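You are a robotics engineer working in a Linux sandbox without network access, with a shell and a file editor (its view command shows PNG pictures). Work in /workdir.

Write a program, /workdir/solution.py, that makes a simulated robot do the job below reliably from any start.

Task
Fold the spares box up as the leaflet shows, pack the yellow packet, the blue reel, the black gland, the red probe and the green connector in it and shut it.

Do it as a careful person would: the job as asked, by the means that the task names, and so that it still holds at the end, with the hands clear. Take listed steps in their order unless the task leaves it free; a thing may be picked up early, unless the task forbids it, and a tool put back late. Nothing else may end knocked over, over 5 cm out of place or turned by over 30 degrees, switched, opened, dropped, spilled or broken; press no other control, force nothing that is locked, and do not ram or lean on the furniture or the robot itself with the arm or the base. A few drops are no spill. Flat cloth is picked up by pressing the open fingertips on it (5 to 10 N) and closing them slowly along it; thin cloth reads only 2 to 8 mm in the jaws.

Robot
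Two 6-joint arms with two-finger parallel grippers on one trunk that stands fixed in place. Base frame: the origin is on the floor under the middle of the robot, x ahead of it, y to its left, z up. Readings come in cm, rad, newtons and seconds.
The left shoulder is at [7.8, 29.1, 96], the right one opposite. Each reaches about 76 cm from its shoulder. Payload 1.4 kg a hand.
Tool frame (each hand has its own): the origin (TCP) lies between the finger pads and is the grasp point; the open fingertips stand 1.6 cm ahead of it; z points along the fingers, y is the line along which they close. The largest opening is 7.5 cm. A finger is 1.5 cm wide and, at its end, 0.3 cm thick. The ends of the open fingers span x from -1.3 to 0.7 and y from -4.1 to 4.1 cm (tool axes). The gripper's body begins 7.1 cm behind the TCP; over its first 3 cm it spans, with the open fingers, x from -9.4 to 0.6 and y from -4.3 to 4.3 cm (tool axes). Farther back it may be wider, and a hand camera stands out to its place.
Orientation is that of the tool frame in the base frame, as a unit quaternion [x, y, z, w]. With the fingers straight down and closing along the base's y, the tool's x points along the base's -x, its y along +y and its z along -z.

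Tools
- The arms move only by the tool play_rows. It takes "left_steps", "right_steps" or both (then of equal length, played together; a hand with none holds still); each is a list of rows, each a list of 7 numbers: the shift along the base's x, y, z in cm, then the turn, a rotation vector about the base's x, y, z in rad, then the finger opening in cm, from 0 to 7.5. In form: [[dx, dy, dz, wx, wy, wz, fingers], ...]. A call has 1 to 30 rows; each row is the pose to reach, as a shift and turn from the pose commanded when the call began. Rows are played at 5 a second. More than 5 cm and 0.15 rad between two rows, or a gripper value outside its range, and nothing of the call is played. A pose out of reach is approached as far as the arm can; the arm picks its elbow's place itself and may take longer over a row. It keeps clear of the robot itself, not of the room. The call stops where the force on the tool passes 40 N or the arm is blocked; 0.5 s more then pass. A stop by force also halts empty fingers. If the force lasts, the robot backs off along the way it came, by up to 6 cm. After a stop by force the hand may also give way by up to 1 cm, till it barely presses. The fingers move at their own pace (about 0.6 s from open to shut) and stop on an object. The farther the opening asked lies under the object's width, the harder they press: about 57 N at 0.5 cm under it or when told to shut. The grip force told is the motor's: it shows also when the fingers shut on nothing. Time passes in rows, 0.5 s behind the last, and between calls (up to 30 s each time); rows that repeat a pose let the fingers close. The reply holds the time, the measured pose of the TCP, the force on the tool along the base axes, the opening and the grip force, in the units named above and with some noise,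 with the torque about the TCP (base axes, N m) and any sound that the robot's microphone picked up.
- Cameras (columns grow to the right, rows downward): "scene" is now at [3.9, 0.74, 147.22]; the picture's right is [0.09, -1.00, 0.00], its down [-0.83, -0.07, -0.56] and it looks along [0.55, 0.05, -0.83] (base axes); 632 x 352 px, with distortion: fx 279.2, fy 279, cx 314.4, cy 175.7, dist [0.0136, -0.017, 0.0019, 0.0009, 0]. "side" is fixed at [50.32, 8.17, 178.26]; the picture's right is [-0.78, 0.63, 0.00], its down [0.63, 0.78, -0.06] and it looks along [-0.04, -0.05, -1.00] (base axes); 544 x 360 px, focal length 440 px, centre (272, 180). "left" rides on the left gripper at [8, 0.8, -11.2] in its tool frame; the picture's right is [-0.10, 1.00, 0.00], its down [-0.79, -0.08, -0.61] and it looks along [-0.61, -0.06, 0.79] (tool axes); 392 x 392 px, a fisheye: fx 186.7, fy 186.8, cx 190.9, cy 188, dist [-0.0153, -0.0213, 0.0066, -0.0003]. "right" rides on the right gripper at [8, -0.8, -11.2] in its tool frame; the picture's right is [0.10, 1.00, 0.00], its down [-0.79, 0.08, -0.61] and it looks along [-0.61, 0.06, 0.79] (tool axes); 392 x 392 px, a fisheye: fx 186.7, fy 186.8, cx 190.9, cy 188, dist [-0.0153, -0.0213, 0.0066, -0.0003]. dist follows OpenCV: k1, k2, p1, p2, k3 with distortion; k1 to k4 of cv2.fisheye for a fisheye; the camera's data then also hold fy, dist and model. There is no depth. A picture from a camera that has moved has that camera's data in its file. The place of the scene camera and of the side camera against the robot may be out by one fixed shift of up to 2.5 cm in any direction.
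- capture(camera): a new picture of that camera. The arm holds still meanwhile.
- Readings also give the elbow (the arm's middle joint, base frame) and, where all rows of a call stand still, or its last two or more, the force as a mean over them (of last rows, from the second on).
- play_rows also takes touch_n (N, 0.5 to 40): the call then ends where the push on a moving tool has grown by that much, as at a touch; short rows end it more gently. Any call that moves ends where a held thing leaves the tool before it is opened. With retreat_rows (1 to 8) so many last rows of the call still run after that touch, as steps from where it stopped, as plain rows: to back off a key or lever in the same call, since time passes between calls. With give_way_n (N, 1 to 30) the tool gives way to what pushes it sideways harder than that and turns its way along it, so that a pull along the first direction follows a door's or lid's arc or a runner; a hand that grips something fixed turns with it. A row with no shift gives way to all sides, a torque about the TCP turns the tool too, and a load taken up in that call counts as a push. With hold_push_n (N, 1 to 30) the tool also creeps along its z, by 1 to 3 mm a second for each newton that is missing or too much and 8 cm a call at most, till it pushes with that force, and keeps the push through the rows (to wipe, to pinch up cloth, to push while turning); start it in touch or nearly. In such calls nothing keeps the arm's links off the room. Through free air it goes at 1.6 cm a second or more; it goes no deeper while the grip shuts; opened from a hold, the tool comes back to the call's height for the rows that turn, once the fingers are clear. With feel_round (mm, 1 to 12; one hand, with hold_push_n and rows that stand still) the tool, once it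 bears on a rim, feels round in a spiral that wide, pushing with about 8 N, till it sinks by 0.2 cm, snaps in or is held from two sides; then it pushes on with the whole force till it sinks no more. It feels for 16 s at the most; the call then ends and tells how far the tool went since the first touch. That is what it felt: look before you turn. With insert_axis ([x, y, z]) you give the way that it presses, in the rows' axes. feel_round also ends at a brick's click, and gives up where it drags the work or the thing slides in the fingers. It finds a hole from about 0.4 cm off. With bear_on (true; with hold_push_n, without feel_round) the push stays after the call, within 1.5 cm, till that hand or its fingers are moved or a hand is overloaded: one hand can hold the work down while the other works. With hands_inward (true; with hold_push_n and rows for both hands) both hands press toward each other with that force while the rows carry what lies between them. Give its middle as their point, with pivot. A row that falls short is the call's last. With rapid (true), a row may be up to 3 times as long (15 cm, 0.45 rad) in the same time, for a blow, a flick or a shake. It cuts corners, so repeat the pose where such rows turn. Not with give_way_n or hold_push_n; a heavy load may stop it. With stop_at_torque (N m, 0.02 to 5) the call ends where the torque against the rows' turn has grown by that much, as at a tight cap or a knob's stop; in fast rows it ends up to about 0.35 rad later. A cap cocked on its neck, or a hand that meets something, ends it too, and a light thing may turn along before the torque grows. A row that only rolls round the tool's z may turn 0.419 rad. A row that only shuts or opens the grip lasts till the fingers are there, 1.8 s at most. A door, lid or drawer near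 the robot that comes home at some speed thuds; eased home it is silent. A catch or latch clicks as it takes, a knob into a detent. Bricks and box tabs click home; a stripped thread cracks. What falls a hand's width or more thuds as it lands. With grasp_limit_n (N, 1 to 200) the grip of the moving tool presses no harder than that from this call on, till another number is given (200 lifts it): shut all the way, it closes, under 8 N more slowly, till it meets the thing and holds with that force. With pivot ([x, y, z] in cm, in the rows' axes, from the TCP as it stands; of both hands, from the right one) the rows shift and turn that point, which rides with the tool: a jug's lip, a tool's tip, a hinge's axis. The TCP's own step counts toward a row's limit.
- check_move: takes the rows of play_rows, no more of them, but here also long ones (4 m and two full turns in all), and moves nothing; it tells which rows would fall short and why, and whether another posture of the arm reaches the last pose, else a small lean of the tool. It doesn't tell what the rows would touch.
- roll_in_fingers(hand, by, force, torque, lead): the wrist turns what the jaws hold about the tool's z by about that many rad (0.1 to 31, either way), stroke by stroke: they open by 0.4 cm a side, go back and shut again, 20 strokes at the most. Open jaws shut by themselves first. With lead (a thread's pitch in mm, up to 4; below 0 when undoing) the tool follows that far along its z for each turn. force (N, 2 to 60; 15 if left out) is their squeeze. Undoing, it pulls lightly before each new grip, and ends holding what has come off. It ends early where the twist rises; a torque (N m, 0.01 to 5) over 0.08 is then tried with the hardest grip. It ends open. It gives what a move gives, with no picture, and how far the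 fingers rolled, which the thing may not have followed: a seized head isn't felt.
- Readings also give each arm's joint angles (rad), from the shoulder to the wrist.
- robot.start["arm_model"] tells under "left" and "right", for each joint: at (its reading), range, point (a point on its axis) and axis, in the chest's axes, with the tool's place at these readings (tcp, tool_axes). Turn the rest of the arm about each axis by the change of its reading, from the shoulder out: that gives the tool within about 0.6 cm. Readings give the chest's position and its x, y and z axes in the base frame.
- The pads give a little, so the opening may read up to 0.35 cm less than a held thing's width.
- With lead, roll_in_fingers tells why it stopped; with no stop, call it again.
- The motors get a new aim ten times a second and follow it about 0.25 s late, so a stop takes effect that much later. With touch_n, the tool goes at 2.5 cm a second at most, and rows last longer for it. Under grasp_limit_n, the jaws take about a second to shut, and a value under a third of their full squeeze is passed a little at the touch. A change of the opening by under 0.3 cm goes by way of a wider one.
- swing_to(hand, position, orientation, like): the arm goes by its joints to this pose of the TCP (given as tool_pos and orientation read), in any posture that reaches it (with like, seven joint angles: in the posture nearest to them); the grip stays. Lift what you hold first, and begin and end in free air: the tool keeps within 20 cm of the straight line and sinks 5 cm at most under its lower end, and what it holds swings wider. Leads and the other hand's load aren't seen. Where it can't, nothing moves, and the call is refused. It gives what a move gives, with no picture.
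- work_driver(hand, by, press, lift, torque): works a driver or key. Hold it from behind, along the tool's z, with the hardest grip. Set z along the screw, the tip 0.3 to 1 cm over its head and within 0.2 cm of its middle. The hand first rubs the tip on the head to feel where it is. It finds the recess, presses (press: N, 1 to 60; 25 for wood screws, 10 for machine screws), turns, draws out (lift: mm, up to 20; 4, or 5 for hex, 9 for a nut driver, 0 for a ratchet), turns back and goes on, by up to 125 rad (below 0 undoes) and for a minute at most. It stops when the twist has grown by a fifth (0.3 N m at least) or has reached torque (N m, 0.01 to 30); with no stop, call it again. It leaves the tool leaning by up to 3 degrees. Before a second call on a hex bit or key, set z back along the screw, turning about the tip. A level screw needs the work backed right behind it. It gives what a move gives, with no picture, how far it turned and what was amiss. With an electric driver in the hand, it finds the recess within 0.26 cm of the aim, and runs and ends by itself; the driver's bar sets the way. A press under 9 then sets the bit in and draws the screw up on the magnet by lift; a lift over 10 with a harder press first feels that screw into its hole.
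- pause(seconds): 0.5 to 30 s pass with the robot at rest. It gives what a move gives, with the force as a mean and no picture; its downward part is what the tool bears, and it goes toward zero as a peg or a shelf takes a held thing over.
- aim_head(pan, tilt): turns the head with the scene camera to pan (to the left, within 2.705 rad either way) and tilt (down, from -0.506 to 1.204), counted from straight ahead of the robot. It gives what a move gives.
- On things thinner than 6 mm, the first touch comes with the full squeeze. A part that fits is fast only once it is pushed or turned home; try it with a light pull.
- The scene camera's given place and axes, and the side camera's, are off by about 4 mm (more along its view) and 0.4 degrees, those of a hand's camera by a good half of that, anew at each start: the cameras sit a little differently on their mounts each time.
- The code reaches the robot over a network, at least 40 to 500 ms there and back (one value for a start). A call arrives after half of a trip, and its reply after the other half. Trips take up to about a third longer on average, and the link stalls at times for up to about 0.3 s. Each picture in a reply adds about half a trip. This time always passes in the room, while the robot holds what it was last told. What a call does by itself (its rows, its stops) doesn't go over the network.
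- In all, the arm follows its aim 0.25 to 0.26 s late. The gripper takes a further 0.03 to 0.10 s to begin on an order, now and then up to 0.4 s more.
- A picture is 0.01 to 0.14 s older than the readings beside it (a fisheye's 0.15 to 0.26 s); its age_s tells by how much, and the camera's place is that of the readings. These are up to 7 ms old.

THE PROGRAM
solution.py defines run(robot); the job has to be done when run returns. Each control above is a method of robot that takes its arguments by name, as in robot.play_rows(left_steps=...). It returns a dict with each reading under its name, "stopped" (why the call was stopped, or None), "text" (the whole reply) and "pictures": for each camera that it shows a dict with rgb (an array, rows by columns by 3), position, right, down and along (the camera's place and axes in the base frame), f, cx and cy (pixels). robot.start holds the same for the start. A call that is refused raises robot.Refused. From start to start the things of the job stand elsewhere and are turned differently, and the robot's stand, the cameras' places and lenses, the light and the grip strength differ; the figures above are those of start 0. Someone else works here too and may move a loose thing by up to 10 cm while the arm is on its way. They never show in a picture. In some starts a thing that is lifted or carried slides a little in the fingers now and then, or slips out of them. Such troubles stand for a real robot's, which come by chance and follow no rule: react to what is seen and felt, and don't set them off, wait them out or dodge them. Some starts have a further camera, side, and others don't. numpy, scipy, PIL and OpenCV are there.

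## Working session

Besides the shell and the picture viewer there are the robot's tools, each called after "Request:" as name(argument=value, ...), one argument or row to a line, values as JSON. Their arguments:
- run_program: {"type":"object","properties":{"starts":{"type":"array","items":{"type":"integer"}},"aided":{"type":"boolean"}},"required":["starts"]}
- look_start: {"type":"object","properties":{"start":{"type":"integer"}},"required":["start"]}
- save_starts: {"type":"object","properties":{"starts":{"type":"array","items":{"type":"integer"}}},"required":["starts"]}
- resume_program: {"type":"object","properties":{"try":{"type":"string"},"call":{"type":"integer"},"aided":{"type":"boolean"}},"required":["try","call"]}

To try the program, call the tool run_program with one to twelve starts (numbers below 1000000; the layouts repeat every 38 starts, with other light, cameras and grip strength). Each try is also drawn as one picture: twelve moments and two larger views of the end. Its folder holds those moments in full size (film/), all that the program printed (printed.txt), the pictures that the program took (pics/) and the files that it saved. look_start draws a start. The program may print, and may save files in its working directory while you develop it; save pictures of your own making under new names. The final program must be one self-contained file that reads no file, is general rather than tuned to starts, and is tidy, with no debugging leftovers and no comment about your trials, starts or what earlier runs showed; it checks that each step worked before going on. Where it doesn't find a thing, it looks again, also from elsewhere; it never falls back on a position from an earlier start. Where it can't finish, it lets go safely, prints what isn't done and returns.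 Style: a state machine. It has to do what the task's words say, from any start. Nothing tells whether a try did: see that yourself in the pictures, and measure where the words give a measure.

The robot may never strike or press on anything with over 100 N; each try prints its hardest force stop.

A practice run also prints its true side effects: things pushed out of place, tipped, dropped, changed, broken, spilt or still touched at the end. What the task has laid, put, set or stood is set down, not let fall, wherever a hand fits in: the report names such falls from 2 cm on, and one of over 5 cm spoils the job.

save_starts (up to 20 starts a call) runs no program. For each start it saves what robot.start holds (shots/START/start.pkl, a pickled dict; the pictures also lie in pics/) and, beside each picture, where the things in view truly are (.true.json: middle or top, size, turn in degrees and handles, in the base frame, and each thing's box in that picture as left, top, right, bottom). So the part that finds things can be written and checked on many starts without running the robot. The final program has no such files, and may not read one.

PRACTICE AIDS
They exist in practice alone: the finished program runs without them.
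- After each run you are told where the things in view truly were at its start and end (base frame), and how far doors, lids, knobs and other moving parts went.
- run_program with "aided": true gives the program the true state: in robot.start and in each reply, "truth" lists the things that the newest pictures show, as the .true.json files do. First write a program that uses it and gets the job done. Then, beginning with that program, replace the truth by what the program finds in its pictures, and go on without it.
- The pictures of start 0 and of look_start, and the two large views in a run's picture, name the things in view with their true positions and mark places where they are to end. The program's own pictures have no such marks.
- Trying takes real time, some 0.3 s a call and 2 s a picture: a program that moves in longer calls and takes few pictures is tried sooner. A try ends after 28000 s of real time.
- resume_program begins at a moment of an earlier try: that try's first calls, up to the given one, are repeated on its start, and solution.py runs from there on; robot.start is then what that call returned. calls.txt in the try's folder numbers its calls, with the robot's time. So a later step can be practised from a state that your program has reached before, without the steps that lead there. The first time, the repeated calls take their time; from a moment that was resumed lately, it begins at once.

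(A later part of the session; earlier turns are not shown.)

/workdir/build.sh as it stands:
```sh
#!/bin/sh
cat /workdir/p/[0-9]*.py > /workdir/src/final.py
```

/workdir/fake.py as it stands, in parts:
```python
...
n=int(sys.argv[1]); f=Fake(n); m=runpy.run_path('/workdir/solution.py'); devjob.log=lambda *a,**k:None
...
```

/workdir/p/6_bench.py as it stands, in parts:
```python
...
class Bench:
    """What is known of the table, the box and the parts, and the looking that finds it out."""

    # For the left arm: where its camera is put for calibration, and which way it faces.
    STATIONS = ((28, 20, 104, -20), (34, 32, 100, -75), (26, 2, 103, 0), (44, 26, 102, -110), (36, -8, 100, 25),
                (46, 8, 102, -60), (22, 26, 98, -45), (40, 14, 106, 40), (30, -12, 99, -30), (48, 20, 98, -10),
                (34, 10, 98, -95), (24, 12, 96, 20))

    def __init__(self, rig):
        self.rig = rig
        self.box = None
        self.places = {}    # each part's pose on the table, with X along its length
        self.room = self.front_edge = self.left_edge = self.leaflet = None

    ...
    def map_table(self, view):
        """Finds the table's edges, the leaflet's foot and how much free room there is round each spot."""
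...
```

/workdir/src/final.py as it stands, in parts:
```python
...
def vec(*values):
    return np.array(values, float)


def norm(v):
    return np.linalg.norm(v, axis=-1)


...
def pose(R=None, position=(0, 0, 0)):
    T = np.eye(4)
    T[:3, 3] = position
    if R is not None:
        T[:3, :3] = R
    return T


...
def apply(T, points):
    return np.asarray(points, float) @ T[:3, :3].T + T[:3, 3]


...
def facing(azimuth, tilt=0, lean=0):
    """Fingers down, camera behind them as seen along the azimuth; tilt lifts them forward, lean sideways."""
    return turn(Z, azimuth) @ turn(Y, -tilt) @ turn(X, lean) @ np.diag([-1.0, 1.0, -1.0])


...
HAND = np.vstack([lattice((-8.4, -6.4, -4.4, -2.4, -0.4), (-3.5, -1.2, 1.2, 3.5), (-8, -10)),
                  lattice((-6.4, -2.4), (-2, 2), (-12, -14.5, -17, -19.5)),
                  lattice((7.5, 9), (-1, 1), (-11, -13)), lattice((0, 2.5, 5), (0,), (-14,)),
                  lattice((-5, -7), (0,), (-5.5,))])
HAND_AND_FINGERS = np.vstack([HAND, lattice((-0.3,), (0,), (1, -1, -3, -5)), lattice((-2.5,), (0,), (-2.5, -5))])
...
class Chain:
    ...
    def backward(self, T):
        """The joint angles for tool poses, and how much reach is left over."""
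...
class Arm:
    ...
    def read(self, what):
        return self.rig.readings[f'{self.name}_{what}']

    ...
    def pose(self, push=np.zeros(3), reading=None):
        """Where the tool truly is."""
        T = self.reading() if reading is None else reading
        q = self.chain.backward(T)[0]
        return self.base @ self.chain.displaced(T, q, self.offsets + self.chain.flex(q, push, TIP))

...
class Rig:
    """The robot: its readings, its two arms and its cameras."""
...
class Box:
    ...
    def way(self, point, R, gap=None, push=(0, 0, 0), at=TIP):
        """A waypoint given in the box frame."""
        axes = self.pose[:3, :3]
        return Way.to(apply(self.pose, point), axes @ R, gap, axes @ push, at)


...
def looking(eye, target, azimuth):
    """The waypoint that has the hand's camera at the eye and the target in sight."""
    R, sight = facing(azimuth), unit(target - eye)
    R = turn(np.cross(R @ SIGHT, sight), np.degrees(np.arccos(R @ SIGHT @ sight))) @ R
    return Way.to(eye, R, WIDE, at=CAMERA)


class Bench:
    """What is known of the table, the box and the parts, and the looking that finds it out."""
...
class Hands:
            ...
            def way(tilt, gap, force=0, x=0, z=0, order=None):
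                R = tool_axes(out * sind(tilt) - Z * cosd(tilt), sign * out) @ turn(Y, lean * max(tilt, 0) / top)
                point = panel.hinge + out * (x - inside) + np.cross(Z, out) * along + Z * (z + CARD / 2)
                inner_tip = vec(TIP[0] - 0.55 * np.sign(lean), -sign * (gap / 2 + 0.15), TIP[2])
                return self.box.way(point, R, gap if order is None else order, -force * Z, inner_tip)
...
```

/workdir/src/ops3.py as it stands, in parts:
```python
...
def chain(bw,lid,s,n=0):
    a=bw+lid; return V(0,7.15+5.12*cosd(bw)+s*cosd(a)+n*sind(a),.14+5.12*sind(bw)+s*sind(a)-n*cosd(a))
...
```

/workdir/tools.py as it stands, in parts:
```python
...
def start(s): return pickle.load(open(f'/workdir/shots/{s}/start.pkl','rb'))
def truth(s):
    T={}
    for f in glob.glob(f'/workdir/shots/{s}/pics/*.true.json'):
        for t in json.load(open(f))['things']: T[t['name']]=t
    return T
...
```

```bash
cd /workdir; cat p/8_job.py src/devjob.py solution.py fake.py
```

```text
# ------------------------------------------------------------------ the job

class State(Enum):
    SURVEY = 'finding the box and the parts'
    CLEAR = 'making room for the box'
    SIDES = 'folding up the sides'
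    EARS = 'folding in the ears'
    FRONT = 'rolling over the front wall'
    WINGS = 'folding in the wings and the flap'
    LID = 'raising the lid'
    PACK = 'packing the parts'
    SHUT = 'shutting the box'
    DONE = 'done'


class Job:
    """A state machine. Each state's handler does one thing, looks at the result and names the next state."""

    def __init__(self, robot):
        self.rig = Rig(robot)
        self.bench = Bench(self.rig)
        self.hands = None
        self.tries = Counter()
        self.packed = set()

    def run(self):
        state = State.SURVEY
        while state is not State.DONE:
            try:
                state = getattr(self, state.name.lower())()
            except Stopped:
                self.recover()

    def may(self, what, limit):
        """Counts a try and tells whether it is within the limit."""
        self.tries[what] += 1
        return self.tries[what] <= limit

    def must(self, what, limit):
        if not self.may(what, limit):
            raise Stuck(f'{what} failed')

    @property
    def angles(self):
        return self.bench.box.angles

    def recover(self):
        self.must('backing off', 12)
        for arm in self.rig.arms:
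            arm.rise(min(WIDE, arm.gap + 1.5))
        if self.hands:
            self.bench.look(*HINGES)

    def survey(self):
        self.must('the calibration', 3)
        if not self.bench.calibrate(self.bench.find_blank()):
            return State.SURVEY
        self.hands = Hands(self.bench)
        self.bench.find_parts(PARTS)
        return State.CLEAR

    def work_pose(self, sides, overhang):
        """Where the box is best worked on, with its middle at least that far from the table's edge."""
        bench, sense = self.bench, self.hands.sense
        x, y, yaw = (38.5, 5, 8) if sides else (40, 0, 0)
        return table_pose(max(min(x, bench.leaflet - 20), bench.front_edge + overhang),
                          min(y * sense, bench.left_edge - 26 + 6 * sense), 90 + (90 + yaw) * sense)

    def bring(self, sides=False, near=False):
        """Has the box at its work pose; near is for work that needs table under its near side."""
        goal = self.work_pose(sides, 10 if near else 6)
        for _ in range(3):
            change = difference(self.bench.box.pose, goal)
            if abs(change[0]) < 1.6 and abs(change[1]) < 2.5 and abs(change[5]) < 0.07:
                return
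            self.hands.drag(goal)
            self.bench.look()

    def elbow_room(self, points):
        """How far these points are from where the box and the fingers will yet go."""
        blank = np.vstack([EDGES.point, lattice((-3, 3), (-2, 2, 17, 21), (0,))])
        goals = [self.work_pose(sides, overhang) for sides in (True, False) for overhang in (6, 10)]
        path = [blend(self.bench.box.pose, goal, share) for goal in goals[:2] for share in np.linspace(0, 1, 6)]
        return np.minimum(*(cKDTree(np.vstack([apply(T, blank) for T in poses])).query(points)[0] - border
                            for poses, border in ((goals, 4), (path, 0.7))))

    def arms_for(self, part):
        return sorted(self.rig.arms, key=lambda arm: norm(self.bench.places[part][:3, 3] - arm.chain.shoulder))

    def set_aside(self, part):
        """Moves a part to a free spot within easy reach."""
        bench, hands, place = self.bench, self.hands, self.bench.places[part]
        headings = [heading for heading in range(0, 360, 15) if hands.grasp(part, place, heading, 0).gap < WIDE or
                    abs(sind(heading)) < 0.3 or abs(cosd(heading)) < 0.3 and part.size[0] < 6]
        options = sorted(product(headings, (10, 25, 40, 50, 60)),
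                         key=lambda o: o[1] + (not part.round) * (45 * abs(sind(2 * o[0])) + 20 * abs(sind(o[0]))))
        spots, room = PLAN[::3, ::3][bench.room[::3, ::3] > 3.5], bench.room[::3, ::3][bench.room[::3, ::3] > 3.5]
        cost = (3 * np.maximum(0, part.size[0] / 2 + 1.5 - self.elbow_room(spots)) + 2 * np.maximum(0, 5.5 - room) +
                0.04 * norm(spots - place[:3, 3]) + 0.5 * np.maximum(0, np.abs(spots[:, 1]) - 42))
        for arm in self.arms_for(part):
            (heading, tilt), margin = arm.choose(lambda *grip: [hands.grasp(part, place, *grip)], options, 1)
            if margin < 0.2:
                continue
            outward = (spots - arm.chain.shoulder)[:, :2]
            for number in np.argsort(cost + 0.3 * np.maximum(0, np.abs(norm(outward) - 40) - 10))[:150]:
                goal = table_pose(*spots[number, :2], bearing(outward[number]) - heading)
                way = hands.grasp(part, goal, heading, tilt)
                if arm.margin([way]) > 1.5:
                    if hands.pick(arm, part, heading, tilt) and hands.put(arm, way, TABLE + 4.5):
                        bench.places[part] = goal
                    bench.find_parts([part for part in PARTS if part not in self.packed])
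                    return
        raise Stuck(f'the {part.name} is out of reach')

    def clear(self):
        for part in PARTS:
            if self.elbow_room(self.bench.places[part][:3, 3]) < part.size[0] / 2 and self.may(('clear', part), 3):
                self.set_aside(part)
                return State.CLEAR
        return State.SIDES

    def is_near(self, name):
        return PANELS[name].hinge[0] * self.hands.sense > 0

    def start_crease(self, arm, name, sides):
        """Gives a panel that lies too flat for a finger one more stroke. Tells whether it needed one."""
        hinges = ('wall top', 'inner wall') if name == 'wall top' else (name,)
        angle = sum(self.angles[hinge] for hinge in hinges)
        if angle > 23 or angle > 15 and self.tries[f'creasing the {name}'] >= 4:
            return False
        self.must(f'creasing the {name}', 8)
        self.bring(sides, self.is_near(name))
        self.hands.pinch_up(arm, name, max(0, angle))
        self.bench.look(*hinges)
        return True

    def sides(self):
        hands, names = self.hands, ('left side', 'right side')[::int(self.hands.sense)]
        if any(self.start_crease(hands.front_arm, name, True) for name in ('wall top', *names)):
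            return State.SIDES
        for name, arm in zip(names, (hands.front_arm, hands.lid_arm)):
            if self.angles[name] < 78 and self.may(name, 3):
                self.bring(sides=True)
                hands.hold_down(arm.other, 9.5 * hands.own_end(arm.other)[1])
                hands.push_over(arm, name, 153, 18, 16, 8)
                arm.other.rise()
                self.bench.look(*(hinge for hinge in HINGES if hinge.startswith(name.split()[0]) and 'wing' not in hinge))
                return State.SIDES
            if self.angles[name] < 70:
                raise Stuck(f'the {name} does not stay up')
        return State.EARS

    def ears(self):
        hands = self.hands
        for end, arm, y in (('back', hands.lid_arm, -10.5), ('front', hands.front_arm, 4.5)):
            names = [name for name in (f'left {end} ear', f'right {end} ear') if self.angles[name] < 80]
            if names:
                self.must(f'folding in the {end} ears', 4)
                self.bring()
                hands.hold_down(arm.other, y)
                for name in names:
                    hands.fold_ear(arm, name)
                arm.other.rise()
                self.bench.look(*names)
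                return State.EARS
        return State.FRONT

    def front(self):
        hands = self.hands
        if self.angles['front wall'] > 80 and self.angles['wall top'] + self.angles['inner wall'] > 165:
            return State.WINGS
        self.must('locking the front wall', 4)
        self.bring()
        hands.hold_down(hands.lid_arm, 4.5)
        hands.roll_front()
        self.latch()
        self.bench.look('front wall', 'wall top', 'inner wall')
        return State.FRONT

    def wings(self):
        hands, names = self.hands, ('left wing', 'right wing', 'flap')
        if any(self.start_crease(hands.lid_arm, name, False) for name in names):
            return State.WINGS
        for name in names:
            if self.angles[name] < self.GOAL[name] and self.may(name, 3):
                self.bring()
                hands.hold_down(hands.front_arm, *((14.5, 30) if name == 'flap' else (10.5, 22)))
                hands.push_over(hands.lid_arm, name, self.TOP[name], 20 if name == 'flap' else 16, 9.5, 4)
                hands.front_arm.rise()
                self.bench.look(name)
                return State.WINGS
        return State.LID

    def lid(self):
        hands, slope = self.hands, self.angles['back wall'] + self.angles['lid']
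        if slope > 30:
            return State.PACK
        self.must('raising the lid', 5)
        if slope < 5:
            self.bring(near=True)
        self.rig.headroom = TABLE + 20
        hands.hold_down(hands.front_arm, -1, 25)
        if slope < 14:
            hands.lift_lid()
        else:
            hands.raise_lid()
        hands.front_arm.rise()
        self.bench.look('back wall', 'lid')
        return State.LID

    def pack(self):
        part = next((part for part in PARTS if part not in self.packed), None)
        if part is None:
            return State.SHUT
        self.must(f'packing the {part.name}', 6)
        bench, hands = self.bench, self.hands
        slot = apply(bench.box.pose, (part.slot[0] * hands.sense, part.slot[1], CARD))
        for arm in self.arms_for(part):
            def plan(heading, tilt):
                azimuth = bearing(-hands.own_end(arm) if part.round else -hands.sense * X)
                goal = pose(bench.box.pose[:3, :3] @ turn(Z, azimuth - heading), slot)
                return [hands.grasp(part, place, heading, tilt) for place in (bench.places[part], goal)]

            headings = range(0, 360, 30) if part.round else (0, 180)
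            grip, margin = arm.choose(plan, [(heading, tilt) for tilt in (18, 28, 36) for heading in headings], 1.5)
            if margin > 0.8:
                height = bench.box.place(EDGES).point[:, 2].max() + 2.5 if arm is hands.lid_arm else TABLE + 7.5
                if hands.pick(arm, part, *grip) and hands.put(arm, plan(*grip)[1], height):
                    self.packed.add(part)
                    bench.look()
                else:
                    bench.find_parts([part for part in PARTS if part not in self.packed])
                return State.PACK
        self.set_aside(part)
        return State.PACK

    def shut(self):
        if self.angles['back wall'] + self.angles['lid'] > 172:
            return State.DONE
        self.must('shutting the lid', 3)
        self.rig.headroom = TABLE + 22
        self.hands.shut_lid()
        self.bench.look('back wall', 'lid')
        return State.SHUT


def run(robot):
    Job(robot).run()
"dev harness: truth overrides + logging"
import sys,os,time,pickle,traceback,zlib; sys.path.insert(0,'/workdir/src')
import final
from final import *
np.set_printoptions(precision=1,suppress=True,linewidth=200)
TN={h:'spares box '+h.replace('wing','lid wing').replace('flap','lid flap') for h in HINGES}
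AB={h:''.join(w[0] for w in h.split()).upper() for h in HINGES}; AB['flap']='FL'; AB['lid']='LID'
KNOWN=set(pickle.load(open('/workdir/shots/0/start.pkl','rb')))|{'truth'}
START=int(os.getcwd().split('start')[-1].split('_')[0]) if 'start' in os.getcwd() else 33
class D: T={}; fresh=set(); G=np.eye(4); log=[]; job=None; usetruth=True; n=0
def P(*a,**k): print(*a,**k,flush=True)
_take=Rig.take
def take(s,r):
    D.n+=1
    for t in r.get('truth',[]): D.T[t['name']]=t; D.fresh.add(t['name'])
    odd=[k+': '+str(v)[:150] for k,v in r.items() if k not in KNOWN and 'mean' not in k and 'allow a turn' not in k and 'stop' not in k]
    if odd: P('   !',D.n,str(odd).split('can: ')[-1][:170])
    if r['stopped']: P('   STOP',D.n,r['stopped'][11:80],r['left_force'],r['right_force'])
    return _take(s,r)
Rig.take=take
def truebox():
    b=D.T['spares box']; yaw=b['yaw']; c=vec(*b['centre']); e=[]
    for n,y in (('lid flap',25.57),('lid',12.27),('inner wall',-12.93)):
        t=D.T.get('spares box '+n)
        if t and t['name'] in D.fresh:
            d=turn(Z,-yaw)@(vec(*t['pivot'])-c)
            if abs(d[1]-y)<.3: e.append((-d[0]/y,y*y))
    if e: yaw+=np.clip(np.degrees(sum(a*w for a,w in e)/(60+sum(w for a,w in e))),-.5,.5)
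    return D.G@table_pose(c[0],c[1],yaw)
def trueangles(): return {h:D.T[TN[h]]['now'] for h in HINGES if TN[h] in D.T}
def angstr(names=HINGES):
    A=trueangles(); b=D.T.get('spares box')
    return ' '.join('%s=%.0f%s'%(AB[h],A[h],'' if TN[h] in D.fresh else '?') for h in names if h in A and abs(A[h])>1.5)+(' @%.1f,%.1f,%.0f t%s'%(*b['centre'][:2],b['yaw']%360,b['tilt']) if b else '')
def trueplace(part):
    t=D.T[part.name]; return D.G@table_pose(*t['centre'][:2],t['yaw']+90*(t['size'][0]<t['size'][1]))
_init=View.__init__
def init(s,p,arm): _init(s,p,arm); s.raw=p
View.__init__=init
def packv(v): return dict(pic={k:x for k,x in v.raw.items() if k!='rgb'},png=cv2.imencode('.png',v.raw['rgb'])[1],pose=v.pose,arm=v.arm and v.arm.name,tools=[a.pose() for a in D.job.rig.arms])
def log(kind,views,**k):
    with open('log.pkl','ab') as f: pickle.dump(dict(kind=kind,n=D.n,views=[packv(v) for v in views],T=dict(D.T),fresh=set(D.fresh),G=D.G,**k),f)
def snap(tag,names=HINGES,cams=(None,)):
    D.fresh=set(); rig=D.job.rig
    for c in cams: rig.view(c)
    P('    ',tag,angstr(names),'gap %.2f f%.0f'%(D.job.hands.front_arm.gap,D.job.hands.front_arm.read('finger_force')),rig.left.read('force'),rig.right.read('force'))
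_cal=Bench.calibrate
def calibrate(s,ov):
    f='/workdir/cal/new_%d.pkl'%START
    if os.path.exists(f) and D.usetruth:
        c=Calibration(s.rig,s.box); c.first_guess,e=pickle.load(open(f,'rb')); c.first_guess=Box(c.first_guess); c.misfits(e); s.box=c.box; ov.pose=s.rig.camera_pose(ov); s.map_table(ov); ok=True
    else:
        ok=_cal(s,ov); c=D.cal
        P('cal',ok,Counter(o.view.arm and o.view.arm.name for o in c.outlines),'rms %.2f'%np.mean([np.sqrt(np.mean(m**2)) for m in c.misfits(c.errors)[:-2]]),[m.round(1) for m in c.misfits(c.errors)[-2:]])
        if ok: pickle.dump((c.first_guess.pose,c.errors),open(f,'wb'))
    if 'spares box' in D.T:
        D.G=np.eye(4); D.G=s.box.pose@inverse(D.B0)
    P('table front %.1f left %.1f leaflet %.1f G'%(s.front_edge,s.left_edge,s.leaflet),(s.box.pose[:2,3]-D.B0[:2,3]) if 'spares box' in D.T else '','t=%.0f'%s.rig.readings['clock']); return ok
Bench.calibrate=calibrate
_ci=Calibration.__init__
def ci(s,*a): _ci(s,*a); D.cal=s
Calibration.__init__=ci
_fb=Bench.find_blank
def fb(s):
    v=_fb(s)
    if 'spares box' in D.T: D.G=np.eye(4); D.B0=truebox()
    return v
Bench.find_blank=fb
def look(s,*hinges):
    D.fresh=set(); views=s.watch(); before=s.box; A=trueangles(); T=truebox()
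    log('look',views,before=(before.pose,before.angles),hinges=hinges,true=(T,A))
    box,n,share=fit_box(views,before.changed(None,A)); e=difference(T,box.pose)
    bad=norm(e[:3])>.45 or abs(e[5])>.025
    s.box=box.changed(T) if bad else box
    P('  look %.0fs'%s.rig.readings['clock'],angstr(),'| fit %.2f %.2f %.1f n%d %.2f'%(e[0],e[1],np.degrees(e[5]),n,share),'BAD'*int(bad))
def find_parts(s,parts):
    D.fresh=set(); v=s.overview(); s.map_table(v) if max(s.box.angles.values())<5 else None; log('parts',[v],box=(s.box.pose,s.box.angles))
    for p in parts: s.places[p]=trueplace(p)
def locate(s,part,arm):
    D.fresh=set(); v=s.rig.view(arm); log('locate',[v],part=part.name,expected=s.places[part]); old=s.places[part]; new=trueplace(part)
    if part.round: new[:3,:3]=old[:3,:3]
    if new[:3,0]@old[:3,0]<0: new=new@pose(turn(Z,180))
    s.places[part]=new; return True
def aid(): Bench.look,Bench.find_parts,Bench.locate=look,find_parts,locate
def traced(cls,name):
    f=getattr(cls,name)
    def g(s,*a,**k):
        P(name,*[x.name if hasattr(x,'name') else np.round(x,1) if isinstance(x,(float,np.floating)) else '' if isinstance(x,(Way,np.ndarray)) else x for x in a]); r=f(s,*a,**k)
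        if r is not None: P('   ->',r)
        return r
    setattr(cls,name,g)
for n in 'drag pinch_up push_over fold_ear roll_front lift_lid raise_lid shut_lid pick put'.split(): traced(Hands,n)
traced(Job,'recover'); traced(Job,'set_aside')
_choose=Arm.choose
def choose(s,plan,options,enough=1.5):
    o,m=_choose(s,plan,options,enough)
    if m<1 or len(o)>2: P('   <%s %s %.1f>'%(s.name,tuple(np.round(x,1).item() if not isinstance(x,str) else x for x in o),m))
    return o,m
Arm.choose=choose
def main(robot,cls=Job):
    t=time.time()
    for x in robot.start.get('truth',[]): D.T[x['name']]=x
    try: D.job=cls(robot); D.job.run()
    except Stuck as e: P('STUCK',e)
    except Exception: P(traceback.format_exc())
    P('END sim %.0f real %.0f cpu %.0f'%(D.job.rig.readings['clock'],time.time()-t,time.process_time()),'\n'*3000)
import sys; sys.path.insert(0,'/workdir/src')
from devjob import *
aid()
class J(Job):
    GOAL={'left wing':78,'right wing':78,'flap':78}
    TOP={'left wing':172,'right wing':172,'flap':174} if START%2 else {'left wing':155,'right wing':155,'flap':156}
    def latch(s):
        h=s.hands; a=h.front_arm; N=('front wall','wall top','inner wall','left side','right side','left front ear','right front ear'); way=h.astride_front
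        def ok(tag):
            snap(tag,N); return trueangles()['wall top']>80
        done=ok('squeeze')
        if not done: a.grip(0,hold=4,grasp_limit_n=13); done=ok('light')
        if not done and START%2:
            a.go(replace(way(-6.25,1.5,0,.9,(0,0,-20)),gap=0),step=.5,hold=3); done=ok('slide')
            a.go(replace(way(-6.25,1.5,0,.9,(0,0,-3)),gap=0),step=.8)
        h.lid_arm.rise()
        if not done:
            h.press_wall_top(14); done=ok('press14'); s.rig.view(a)
            if not done: h.lid_arm.go(h.box.way((-6*h.sense,-6.65,5.4),h.inward(h.lid_arm,25),0,-26*Z,vec(.6,0,1.58)),step=.4,hold=2); done=ok('press26')
            if not done: a.grip(0,hold=4,grasp_limit_n=35); done=ok('press+sq')
            if not done: a.grip(0,hold=4,grasp_limit_n=7); done=ok('press+7')
            s.rig.view(a); h.leave_front(); ok('left'); h.lid_arm.rise()
        else: h.leave_front()
        s.tries['locking the front wall']+=1
    def shut(s):
        s.tries['shutting the lid']+=s.tries['shutting the lid']>0; return Job.shut(s)
_pause=Rig.pause
def pause(s,t):
    if t==10: snap('shut',cams=(None,s.left,s.right))
    _pause(s,t)
    if t in (4,8): snap('peak')
Rig.pause=pause
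def run(robot): main(robot,J)
"offline dry run: kinematic robot, scripted box"
import sys,runpy,os; sys.path.insert(0,'/workdir/src')
import tools, devjob
from devjob import *
class Fake:
    class Refused(Exception): pass
    def __init__(s,n):
        s.start=tools.start(n); s.st={k:v for k,v in s.start.items() if k!='pictures'}; s.T=T=tools.truth(n)
        for k in TN.values(): T[k]=dict(name=k,now=0,pivot=[0,0,0],centre=[0,0,0])
        s.st['truth']=list(T.values()); s.start['truth']=s.st['truth']
    def reply(s,**k): s.st['clock']+=.4; return dict(s.st,stopped=None,text='',**k)
    def play_rows(s,**kw):
        for h in ('left','right'):
            rows=kw.get(h+'_steps')
            if rows:
                a=np.array([[0]*7]+rows); assert len(rows)<=30 and np.linalg.norm(np.diff(a[:,:3],axis=0),axis=1).max()<5.01
                r=rows[-1]; s.st[h+'_tool_pos']=list(np.array(s.st[h+'_tool_pos'])+r[:3]); s.st[h+'_finger_gap']=max(r[6],1)
                s.st[h+'_orientation']=list((Rotation.from_rotvec(r[3:6])*Rotation.from_quat(s.st[h+'_orientation'])).as_quat()); n=len(rows)
        s.st['clock']+=n/5+.5; return s.reply()
    def capture(s,camera): return s.reply(pictures={camera:s.start['pictures'].get(camera)})
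    def pause(s,seconds): s.st['clock']+=seconds; return s.reply()
    def swing_to(s,hand,position,orientation,like=None): s.st[hand+'_tool_pos']=position; s.st[hand+'_orientation']=orientation; return s.reply()
    def aim_head(s,**k): return s.reply()
n=int(sys.argv[1]); f=Fake(n); m=runpy.run_path('/workdir/solution.py'); devjob.log=lambda *a,**k:None
def setang(**k):
    for h,v in k.items(): f.T[TN[h]]['now']=v
def after(name,fn):
    o=getattr(Hands,name)
    def g(s,*a): r=o(s,*a); fn(s,*a); return r
    setattr(Hands,name,g)
after('drag',lambda s,G:f.T['spares box'].update(centre=[*G[:2,3],72.1],yaw=bearing(G[:,0])))
after('pinch_up',lambda s,a,n,t:setang(**{n:t+15}))
after('push_over',lambda s,a,n,*r:setang(**{n:88}))
after('fold_ear',lambda s,a,n:setang(**{n:92}))
after('leave_front',lambda s:setang(**{'front wall':90,'wall top':90,'inner wall':90}))
after('lift_lid',lambda s:setang(**{'back wall':20,'lid':5})); after('raise_lid',lambda s:setang(**{'back wall':35,'lid':8})); after('shut_lid',lambda s:setang(**{'back wall':90,'lid':90}))
after('pick',lambda s,a,p,*r:setattr(f,'held',(p,r)))
after('put',lambda s,a,w,h:(f.T[f.held[0].name].update(centre=list(w.point),yaw=bearing(-w.pose[:,0])-f.held[1][0]-90*(f.T[f.held[0].name]['size'][0]<f.T[f.held[0].name]['size'][1])),P('    at',w.point)))
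def cal(s,ov):
    s.box=Box(truebox()); E=s.front_edge
    if len(sys.argv)>2:
        for arm in s.rig.arms: print([round(arm.margin([looking(vec(x,y*arm.side,z),apply(s.box.pose,(0,6,0)),az*arm.side)]),1) for x,y,z,az in s.STATIONS])
    P(s.front_edge,s.left_edge,s.leaflet); return True
Bench.calibrate=cal
def fb(s):
    v=s.overview(); s.box=Box(truebox()); s.map_table(v); return v
Bench.find_blank=fb
def look(s,*h): s.watch(); s.box=Box(truebox(),trueangles())
Bench.look=look
m['run'](f)
```

```bash
cd /workdir; ./build.sh; time python3 fake.py 33 c 2>&1 | grep -v '^$' | tail -70; cat tools.py pr.sh
```

```text
   <left (1, -10, 0) 3.2>
pinch_up left wall top 15
   <left (1, -10, 0) 3.2>
pinch_up left left side 0
   <left (1, 10, 4) 2.3>
pinch_up left left side 15
   <left (1, 0, 4) 3.0>
pinch_up left right side 0
   <left (-1, -10, -4) 2.4>
pinch_up left right side 15
   <left (-1, -20, 0) 4.1>
push_over left left side 153 18 16 8
   <left (0, 8, 120) 2.0>
     peak WT=30 LS=30 RS=30 @38.5,5.0,188 t0 gap 1.00 f0 [-0.4, 0.6, 1.2] [0.7, -1.0, 0.2]
push_over right right side 153 18 16 8
   <right (0, 18, -90) 1.7>
     peak WT=30 LS=88 RS=30 @38.5,5.0,188 t0 gap 1.00 f0 [-0.4, 0.6, 1.2] [0.7, -1.0, 0.2]
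drag 
fold_ear right left back ear
   <right (30, 12, 0, 0) 1.5>
fold_ear right right back ear
   <right (30, 20, 0, 0) 1.7>
fold_ear left left front ear
   <left (22, -3, 90, 0) 3.5>
fold_ear left right front ear
   <left (30, 20, 0, 0) 1.7>
roll_front
     squeeze WT=30 LS=88 RS=88 LFE=92 RFE=92 @40.0,0.0,180 t0 gap 1.00 f0 [-0.4, 0.6, 1.2] [0.7, -1.0, 0.2]
     light WT=30 LS=88 RS=88 LFE=92 RFE=92 @40.0,0.0,180 t0 gap 1.00 f0 [-0.4, 0.6, 1.2] [0.7, -1.0, 0.2]
     slide WT=30 LS=88 RS=88 LFE=92 RFE=92 @40.0,0.0,180 t0 gap 1.00 f0 [-0.4, 0.6, 1.2] [0.7, -1.0, 0.2]
     press14 WT=30 LS=88 RS=88 LFE=92 RFE=92 @40.0,0.0,180 t0 gap 1.00 f0 [-0.4, 0.6, 1.2] [0.7, -1.0, 0.2]
     press26 WT=30 LS=88 RS=88 LFE=92 RFE=92 @40.0,0.0,180 t0 gap 1.00 f0 [-0.4, 0.6, 1.2] [0.7, -1.0, 0.2]
     press+sq WT=30 LS=88 RS=88 LFE=92 RFE=92 @40.0,0.0,180 t0 gap 1.00 f0 [-0.4, 0.6, 1.2] [0.7, -1.0, 0.2]
     press+7 WT=30 LS=88 RS=88 LFE=92 RFE=92 @40.0,0.0,180 t0 gap 1.00 f0 [-0.4, 0.6, 1.2] [0.7, -1.0, 0.2]
     left FW=90 WT=90 IW=90 LS=88 RS=88 LFE=92 RFE=92 @40.0,0.0,180 t0 gap 2.60 f0 [-0.4, 0.6, 1.2] [0.7, -1.0, 0.2]
pinch_up right left wing 0
   <right (1, 0, 0) 4.2>
pinch_up right left wing 15
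   <right (1, 0, 0) 4.2>
pinch_up right right wing 0
   <right (-1, 20, 0) 2.0>
pinch_up right right wing 15
   <right (-1, 20, 0) 2.0>
pinch_up right flap 0
   <right (-1, 0, 0) 4.2>
pinch_up right flap 15
   <right (-1, 0, 0) 4.2>
push_over right left wing 172 16 9.5 4
   <right (0, 18, -120) 1.8>
     peak FW=90 WT=90 IW=90 FL=30 LS=88 LFE=92 LBE=92 LW=30 RS=88 RFE=92 RBE=92 RW=30 @40.0,0.0,180 t0 gap 1.00 f0 [-0.4, 0.6, 1.2] [0.7, -1.0, 0.2]
push_over right right wing 172 16 9.5 4
   <right (10, 18, 90) 2.8>
     peak FW=90 WT=90 IW=90 FL=30 LS=88 LFE=92 LBE=92 LW=88 RS=88 RFE=92 RBE=92 RW=30 @40.0,0.0,180 t0 gap 1.00 f0 [-0.4, 0.6, 1.2] [0.7, -1.0, 0.2]
push_over right flap 174 20 9.5 4
   <right (25, 0, 90) 5.6>
     peak FW=90 WT=90 IW=90 FL=30 LS=88 LFE=92 LBE=92 LW=88 RS=88 RFE=92 RBE=92 RW=88 @40.0,0.0,180 t0 gap 1.00 f0 [-0.4, 0.6, 1.2] [0.7, -1.0, 0.2]
lift_lid
raise_lid
pick left yellow packet 0 18
   -> True
put left  79.5
   -> True
    at [43.7  2.4 72.7]
   <left (300, 18) -1.3>
   <right (90, 36) -13.8>
set_aside blue reel
   <left (165, 10) -2.0>
   <right (90, 60) -5.9>
STUCK the blue reel is out of reach
END sim 923 real 23 cpu 24 
import pickle, json, numpy as np, cv2, glob
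def start(s): return pickle.load(open(f'/workdir/shots/{s}/start.pkl','rb'))
def truth(s):
    T={}
    for f in glob.glob(f'/workdir/shots/{s}/pics/*.true.json'):
        for t in json.load(open(f))['things']: T[t['name']]=t
    return T
def save(name,rgb,scale=1):
    if scale!=1: rgb=cv2.resize(rgb,None,fx=scale,fy=scale,interpolation=cv2.INTER_CUBIC)
    cv2.imwrite(f'/workdir/v/{name}.png',cv2.cvtColor(np.ascontiguousarray(rgb),cv2.COLOR_RGB2BGR))
def grid(ims,cols):
    h=max(i.shape[0] for i in ims); w=max(i.shape[1] for i in ims)
    rows=(len(ims)+cols-1)//cols
    G=np.zeros((rows*h,cols*w,3),np.uint8)
    for k,i in enumerate(ims):
        G[k//cols*h:k//cols*h+i.shape[0],k%cols*w:k%cols*w+i.shape[1]]=i
    return G
def label(im,t):
    im=np.ascontiguousarray(im).copy(); cv2.putText(im,str(t),(4,16),0,0.55,(0,0,0),3); cv2.putText(im,str(t),(4,16),0,0.55,(255,255,0),1); return im
def rd(p): return cv2.cvtColor(cv2.imread(p),cv2.COLOR_BGR2RGB)
def pic(p):
    d=json.load(open(p[:-4]+'.json')); d={k:(np.array(v) if isinstance(v,list) else v) for k,v in d.items()}; d['rgb']=rd(p); return d
def last(): return sorted(glob.glob('/workdir/runs/*'))[-1]
#!/bin/bash
grep . $(ls -d /workdir/runs/* | tail -1)/printed.txt | cut -c1-${1:-300}
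real	0m23.693s
user	0m23.203s
sys	0m0.526s
```

View /workdir/start0/pics/000_scene.png

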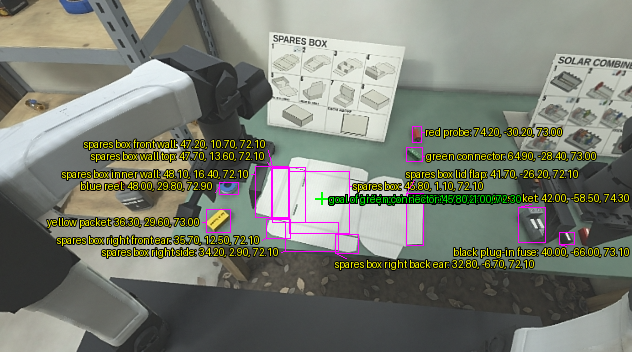

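```bash
cd /workdir; python3 fake.py 33 c 2>&1 | grep -v '^$' | head -24; python3 - <<'E'
import tools,numpy as np
for s in range(38):
    T=tools.truth(s)
    print(s,' '.join('%s(%.0f,%.0f)'%(n[0:2],*T[n]['centre'][:2]) if n in T else n[:2]+'(--)' for n in ['yellow packet','blue reel','black gland','red probe','green connector']),'box %.0f,%.0f,%.0f'%(*T['spares box']['centre'][:2],T['spares box']['yaw']%360))
E
```

```text
[np.float64(10.1), np.float64(8.2), np.float64(8.8), np.float64(5.7), np.float64(-2.4), np.float64(-7.1), np.float64(6.0), np.float64(4.4), np.float64(-9.6), np.float64(-6.1), np.float64(11.9), np.float64(5.5)]
[np.float64(9.5), np.float64(9.0), np.float64(5.7), np.float64(5.5), np.float64(-5.1), np.float64(-7.8), np.float64(6.1), np.float64(3.0), np.float64(-11.3), np.float64(-6.3), np.float64(10.9), np.float64(5.5)]
24.5 36.5 70.0
set_aside yellow packet
pick left yellow packet 0 10
   -> True
put left  76.5
   -> True
    at [38.  35.5 72.4]
set_aside green connector
pick right green connector 90 25
   -> True
put right  76.5
   -> True
    at [ 56.1 -30.5  72.4]
drag 
pinch_up left wall top 0
   <left (1, -10, 0) 3.2>
pinch_up left wall top 15
   <left (1, -10, 0) 3.2>
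pinch_up left left side 0
   <left (1, 10, 4) 2.3>
pinch_up left left side 15
   <left (1, 0, 4) 3.0>
0 ye(36,30) bl(48,30) bl(63,19) re(74,-30) gr(65,-28) box 46,1,172
1 ye(45,30) bl(33,27) bl(42,21) re(42,-36) gr(59,-34) box 51,4,169
2 ye(46,29) bl(54,12) bl(30,34) re(55,-27) gr(49,-15) box 32,-2,174
3 ye(48,22) bl(68,26) bl(39,31) re(49,-45) gr(64,-26) box 48,-8,172
4 ye(31,34) bl(39,44) bl(28,24) re(30,-20) gr(55,-29) box 46,10,178
5 ye(39,38) bl(63,36) bl(49,40) re(70,-17) gr(63,-26) box 51,14,197
6 ye(51,32) bl(41,26) bl(59,17) re(38,-41) gr(42,-34) box 48,-3,191
7 ye(68,8) bl(55,15) bl(36,21) re(29,-44) gr(23,-25) box 38,-11,190
8 ye(47,37) bl(33,33) bl(50,28) re(30,-31) gr(41,-34) box 42,4,180
9 ye(58,35) bl(49,37) bl(39,34) re(31,2) gr(47,-26) box 49,10,185
10 ye(55,31) bl(62,21) bl(42,27) re(40,-31) gr(63,-38) box 50,1,205
11 ye(66,26) bl(56,36) bl(64,39) re(44,-29) gr(64,-28) box 48,10,215
12 ye(41,28) bl(75,37) bl(51,30) re(41,-31) gr(70,-31) box 51,5,175
13 ye(22,8) bl(43,26) bl(34,24) re(29,-33) gr(38,-34) box 41,0,193
14 ye(38,35) bl(62,20) bl(54,32) re(51,-39) gr(65,-9) box 45,1,150
15 ye(43,20) bl(35,21) bl(48,28) re(45,-52) gr(51,-34) box 46,-10,331
16 ye(36,22) bl(52,20) bl(59,22) re(56,-42) gr(42,-54) box 46,-11,170
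17 ye(54,31) bl(57,18) bl(37,21) re(50,-35) gr(57,-33) box 44,-2,158
18 ye(22,14) bl(26,22) bl(53,28) re(30,-46) gr(62,-24) box 42,4,147
19 ye(59,41) bl(44,36) bl(24,26) re(30,-32) gr(40,-29) box 39,7,160
20 ye(66,15) bl(39,20) bl(32,16) re(33,-39) gr(41,-43) box 46,-5,177
21 ye(37,17) bl(34,25) bl(29,16) re(66,-35) gr(28,-27) box 40,-7,185
22 ye(58,25) bl(46,30) bl(26,32) re(27,-39) gr(51,-30) box 43,2,163
23 ye(37,30) bl(60,34) bl(37,38) re(51,-29) gr(63,-35) box 45,4,210
24 ye(46,21) bl(34,25) bl(33,16) re(26,-44) gr(50,-40) box 44,-3,176
25 ye(33,27) bl(50,31) bl(58,-6) re(51,-37) gr(39,-30) box 38,2,155
26 ye(42,29) bl(53,26) bl(36,41) re(50,-25) gr(37,-40) box 36,6,176
27 ye(34,35) bl(65,38) bl(49,35) re(54,-30) gr(46,-38) box 48,10,190
28 ye(47,17) bl(59,16) bl(64,6) re(26,-29) gr(58,-28) box 45,-7,158
29 ye(57,13) bl(61,21) bl(39,24) re(63,-42) gr(33,-25) box 46,-10,187
30 ye(36,25) bl(57,13) bl(54,25) re(35,-57) gr(29,-40) box 37,-4,168
31 ye(41,25) bl(63,15) bl(52,21) re(52,-20) gr(57,-30) box 42,-1,153
32 ye(28,7) bl(57,26) bl(45,34) re(45,-39) gr(37,-30) box 44,6,174
33 ye(37,27) bl(60,27) bl(34,36) re(53,-44) gr(60,-18) box 40,2,184
34 ye(28,38) bl(43,31) bl(21,26) re(55,-22) gr(41,-35) box 39,4,157
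35 ye(57,37) bl(66,37) bl(62,28) re(61,-35) gr(71,-25) box 47,7,202
36 ye(64,20) bl(42,6) bl(41,20) re(43,-53) gr(33,-41) box 50,-20,332
37 ye(53,17) bl(49,30) bl(29,26) re(48,-31) gr(55,-7) box 36,1,179
```

```bash
cd /workdir; cat > t3.py <<'E'
import sys; sys.path.insert(0,'src')
from final import *
import tools
class R: pass
r=R(); r.start=tools.start(33); rig=Rig(r)
arm=rig.left
far=pose(facing(0,35),(36,-33,107)); rig.right.pose=lambda *a,**k:far
def parts(way):
    T=way.pose; q,m=arm.chain.backward(T); hand=apply(T,HAND); x,y,z=hand.T
    return np.round(q,2),round(float(m),1),round(float(np.maximum(x-17.5,z-91).min()),1),round(float(x.max()),1),round(float(norm(apply(T,HAND_AND_FINGERS)[:,None]-apply(far,HAND_AND_FINGERS)).min()),1)
for st in list(Bench.STATIONS)+[(34,-2,100,-10),(42,10,101,-60),(38,4,100,-45),(40,20,100,0),(42,24,99,-40),(30,-4,99,-20),(32,30,104,10),(36,16,99,-130)]:
    print(st,[parts(looking(vec(*st[:3]),vec(cx,cy-6,72),st[3]))[1] for cx,cy in ((40,2),(51,14),(32,-2),(46,-11),(50,-8))],parts(looking(vec(*st[:3]),vec(44,-4,72),st[3])))
E
python3 t3.py
```

```text
(28, 20, 104, -20) [10.1, 11.8, 7.9, 12.4, 13.2] (array([0.32, 0.09, 1.79, 0.79, 1.14, 0.02]), 11.1, 12.0, 44.4, 41.5)
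(34, 32, 100, -75) [8.1, 14.1, 3.9, 9.5, 10.8] (array([ 0.09, -0.01,  1.93,  0.87,  0.85, -1.08]), 9.9, 14.9, 40.9, 47.5)
(26, 2, 103, 0) [8.8, 6.6, 8.3, 12.3, 12.3] (array([0.74, 0.38, 1.47, 0.89, 1.7 , 0.69]), 9.4, 11.3, 42.6, 29.2)
(44, 26, 102, -110) [5.5, 9.4, 1.0, 8.7, 9.5] (array([ 0.29,  0.23,  1.63,  1.01,  0.97, -1.51]), 7.8, 18.1, 45.3, 41.4)
(36, -8, 100, 25) [-2.4, -3.8, -3.3, 2.3, 2.6] (array([0.69, 1.21, 0.24, 1.63, 1.73, 1.12]), -1.6, 16.9, 52.6, 23.7)
(46, 8, 102, -60) [-7.1, -5.9, -8.5, -3.9, -3.1] (array([ 0.59,  1.21,  0.24,  1.66,  1.28, -0.49]), -6.1, 27.1, 56.8, 28.3)
(22, 26, 98, -45) [10.6, 9.4, 11.8, 10.0, 9.5] (array([ 0.31, -0.41,  2.38,  0.47,  1.11, -0.32]), 10.1, 6.0, 34.4, 44.2)
(40, 14, 106, 40) [4.2, 6.1, 1.6, 7.2, 7.7] (array([0.16, 0.69, 1.22, 1.14, 1.01, 0.82]), 5.9, 21.1, 55.3, 43.5)
(30, -12, 99, -30) [-9.6, -11.2, -9.6, -4.6, -4.9] (array([0.98, 1.29, 0.24, 1.71, 2.04, 0.55]), -9.1, 10.7, 46.6, 10.3)
(48, 20, 98, -10) [-6.1, -3.4, -7.5, -4.2, -3.1] (array([ 0.18,  1.35,  0.24,  1.72,  0.83, -0.17]), -5.1, 29.3, 64.1, 49.0)
(34, 10, 98, -95) [12.8, 12.5, 10.6, 16.6, 16.9] (array([ 0.87,  0.37,  1.74,  0.55,  1.62, -0.74]), 13.8, 12.2, 37.6, 26.3)
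(24, 12, 96, 20) [11.4, 11.1, 12.6, 10.0, 9.6] (array([0.39, 0.01, 2.33, 0.1 , 1.27, 0.75]), 10.8, 5.4, 40.3, 42.8)
(34, -2, 100, -10) [-1.1, -1.9, -1.9, 3.2, 3.5] (array([0.72, 1.19, 0.24, 1.52, 1.67, 0.53]), -0.2, 15.0, 51.1, 25.7)
(42, 10, 101, -60) [-1.7, -0.2, -3.8, 2.2, 2.9] (array([ 0.6 ,  1.16,  0.24,  1.56,  1.3 , -0.45]), -0.4, 23.1, 52.9, 28.7)
(38, 4, 100, -45) [-1.8, -1.7, -3.0, 2.3, 2.8] (array([ 0.7 ,  1.2 ,  0.24,  1.51,  1.51, -0.09]), -0.8, 18.9, 52.2, 25.4)
(40, 20, 100, 0) [3.4, 6.0, -0.8, 5.2, 6.3] (array([0.16, 0.82, 1.07, 1.15, 0.88, 0.1 ]), 4.4, 21.4, 56.6, 48.3)
(42, 24, 99, -40) [1.8, 6.0, -3.6, 4.8, 6.0] (array([ 0.2 ,  0.76,  1.03,  1.24,  0.87, -0.54]), 4.0, 23.1, 56.2, 44.6)
(30, -4, 99, -20) [-0.5, -2.5, -1.0, 4.7, 4.7] (array([0.86, 1.03, 0.55, 1.36, 1.86, 0.5 ]), 0.6, 10.7, 46.8, 19.7)
(32, 30, 104, 10) [4.5, 9.1, 1.5, 5.3, 7.0] (array([-0.13,  0.43,  1.54,  1.15,  0.75, -0.07]), 5.8, 13.4, 48.7, 55.1)
(36, 16, 99, -130) [10.3, 9.5, 9.5, 11.2, 10.7] (array([ 0.79,  0.01,  2.23,  0.31,  1.46, -1.36]), 10.5, 6.9, 37.4, 32.4)
```

```bash
cd /workdir; python3 - <<'E'
import re
s=open('p/6_bench.py').read()
s=s.replace("""(36, -8, 100, 25),
                (46, 8, 102, -60), (22, 26, 98, -45), (40, 14, 106, 40), (30, -12, 99, -30), (48, 20, 98, -10),""","""(30, 0, 101, 25),
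                (39, 12, 103, -60), (22, 26, 98, -45), (40, 14, 106, 40), (28, -2, 101, -30), (40, 22, 101, -10),""")
open('p/6_bench.py','w').write(s)
s=open('fake.py').read()
s=s.replace("s.map_table(v); return v","s.map_table(v); return v\n_mt=Bench.map_table\ndef mt(s,v):\n    _mt(s,v); y=s.rig.horizon[0]; s.rig.horizon=y,np.where(abs(y)<22,s.leaflet,99)\nBench.map_table=mt")
open('fake.py','w').write(s)
E
./build.sh; (python3 fake.py 33 2>&1 | grep -v '^$' | tail -32) & python3 fake.py 15 2>&1 | grep -v '^$' | grep -v peak | cut -c1-100 > /tmp/f15.txt; wait; grep -v '^     ' /tmp/f15.txt | tr '\n' ';'
```

```text
   <right (25, 0, 90) 5.6>
     peak FW=90 WT=90 IW=90 FL=30 LS=88 LFE=92 LBE=92 LW=88 RS=88 RFE=92 RBE=92 RW=88 @40.0,0.0,180 t0 gap 1.00 f0 [-0.4, 0.6, 1.2] [0.7, -1.0, 0.2]
lift_lid
raise_lid
pick left yellow packet 0 18
   -> True
put left  79.5
   -> True
    at [43.7  2.4 72.7]
pick left blue reel 0 18
   -> True
put left  79.5
   -> True
    at [43.  -3.1 72.7]
pick left black gland 0 18
   -> True
put left  79.5
   -> True
    at [36.1 -3.9 72.7]
pick right red probe 0 18
   -> True
put right  89.9
   -> True
    at [36.4  2.9 72.7]
pick right green connector 0 18
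   -> True
put right  89.9
   -> True
    at [36.3 -0.4 72.7]
shut_lid
     shut FW=90 WT=90 IW=90 BW=35 LID=8 FL=88 LS=88 LFE=92 LBE=92 LW=88 RS=88 RFE=92 RBE=92 RW=88 @40.0,0.0,180 t0 gap 1.00 f0 [-0.4, 0.6, 1.2] [0.7, -1.0, 0.2]
END sim 1090 real 28 cpu 25 
25.5 35.5 68.0;set_aside yellow packet;pick left yellow packet 180 10;   -> True;put left  76.5;   -> True;    at [56.  31.  72.4];set_aside blue reel;pick left blue reel 0 10;   -> True;put left  76.5;   -> True;    at [57.5 29.5 72.4];set_aside black gland;pick left black gland 0 10;   -> True;put left  76.5;   -> True;    at [57.5 29.5 72.4];drag ;pinch_up right wall top 0;   <right (-1, -10, 0) 3.2>;pinch_up right wall top 15;   <right (-1, -10, 0) 3.2>;pinch_up right right side 0;   <right (-1, 10, -4) 2.3>;pinch_up right right side 15;   <right (-1, 0, -4) 3.0>;pinch_up right left side 0;   <right (1, -10, 4) 2.4>;pinch_up right left side 15;   <right (1, -20, 0) 4.1>;push_over right right side 153 18 16 8;   <right (0, 18, -150) 1.6>;push_over left left side 153 18 16 8;   <left (0, 18, 90) 1.7>;drag ;fold_ear left left back ear;   <left (30, 20, 0, 0) 1.7>;fold_ear left right back ear;   <left (30, 12, 0, 0) 1.5>;fold_ear right left front ear;   <right (30, 20, 0, 0) 1.7>;fold_ear right right front ear;   <right (30, 12, 0, 0) 1.5>;roll_front;pinch_up left left wing 0;   <left (1, 20, 0) 2.0>;pinch_up left left wing 15;   <left (1, 20, 0) 2.0>;pinch_up left right wing 0;   <left (1, 0, 0) 4.2>;pinch_up left right wing 15;   <left (1, 0, 0) 4.2>;pinch_up left flap 0;   <left (1, 0, 0) 4.2>;pinch_up left flap 15;   <left (1, 0, 0) 4.2>;push_over left left wing 172 16 9.5 4;   <left (10, 18, 90) 2.3>;push_over left right wing 172 16 9.5 4;   <left (0, 18, 120) 1.8>;push_over left flap 174 20 9.5 4;   <left (25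, 0, -90) 5.6>;lift_lid;raise_lid;pick left yellow packet 180 18;   -> True;put left  89.9;   -> True;    at [43.7 -2.4 72.7];pick left blue reel 0 18;   -> True;put left  89.9;   -> True;    at [43.   2.9 72.7];pick left black gland 0 18;   -> True;put left  89.9;   -> True;    at [36.1  3.9 72.7];pick right red probe 0 18;   -> True;put right  79.5;   -> True;    at [36.4 -2.9 72.7];pick right green connector 0 18;   -> True;put right  79.5;   -> True;    at [36.3  0.4 72.7];shut_lid;END sim 1095 real 28 cpu 25 ;
```

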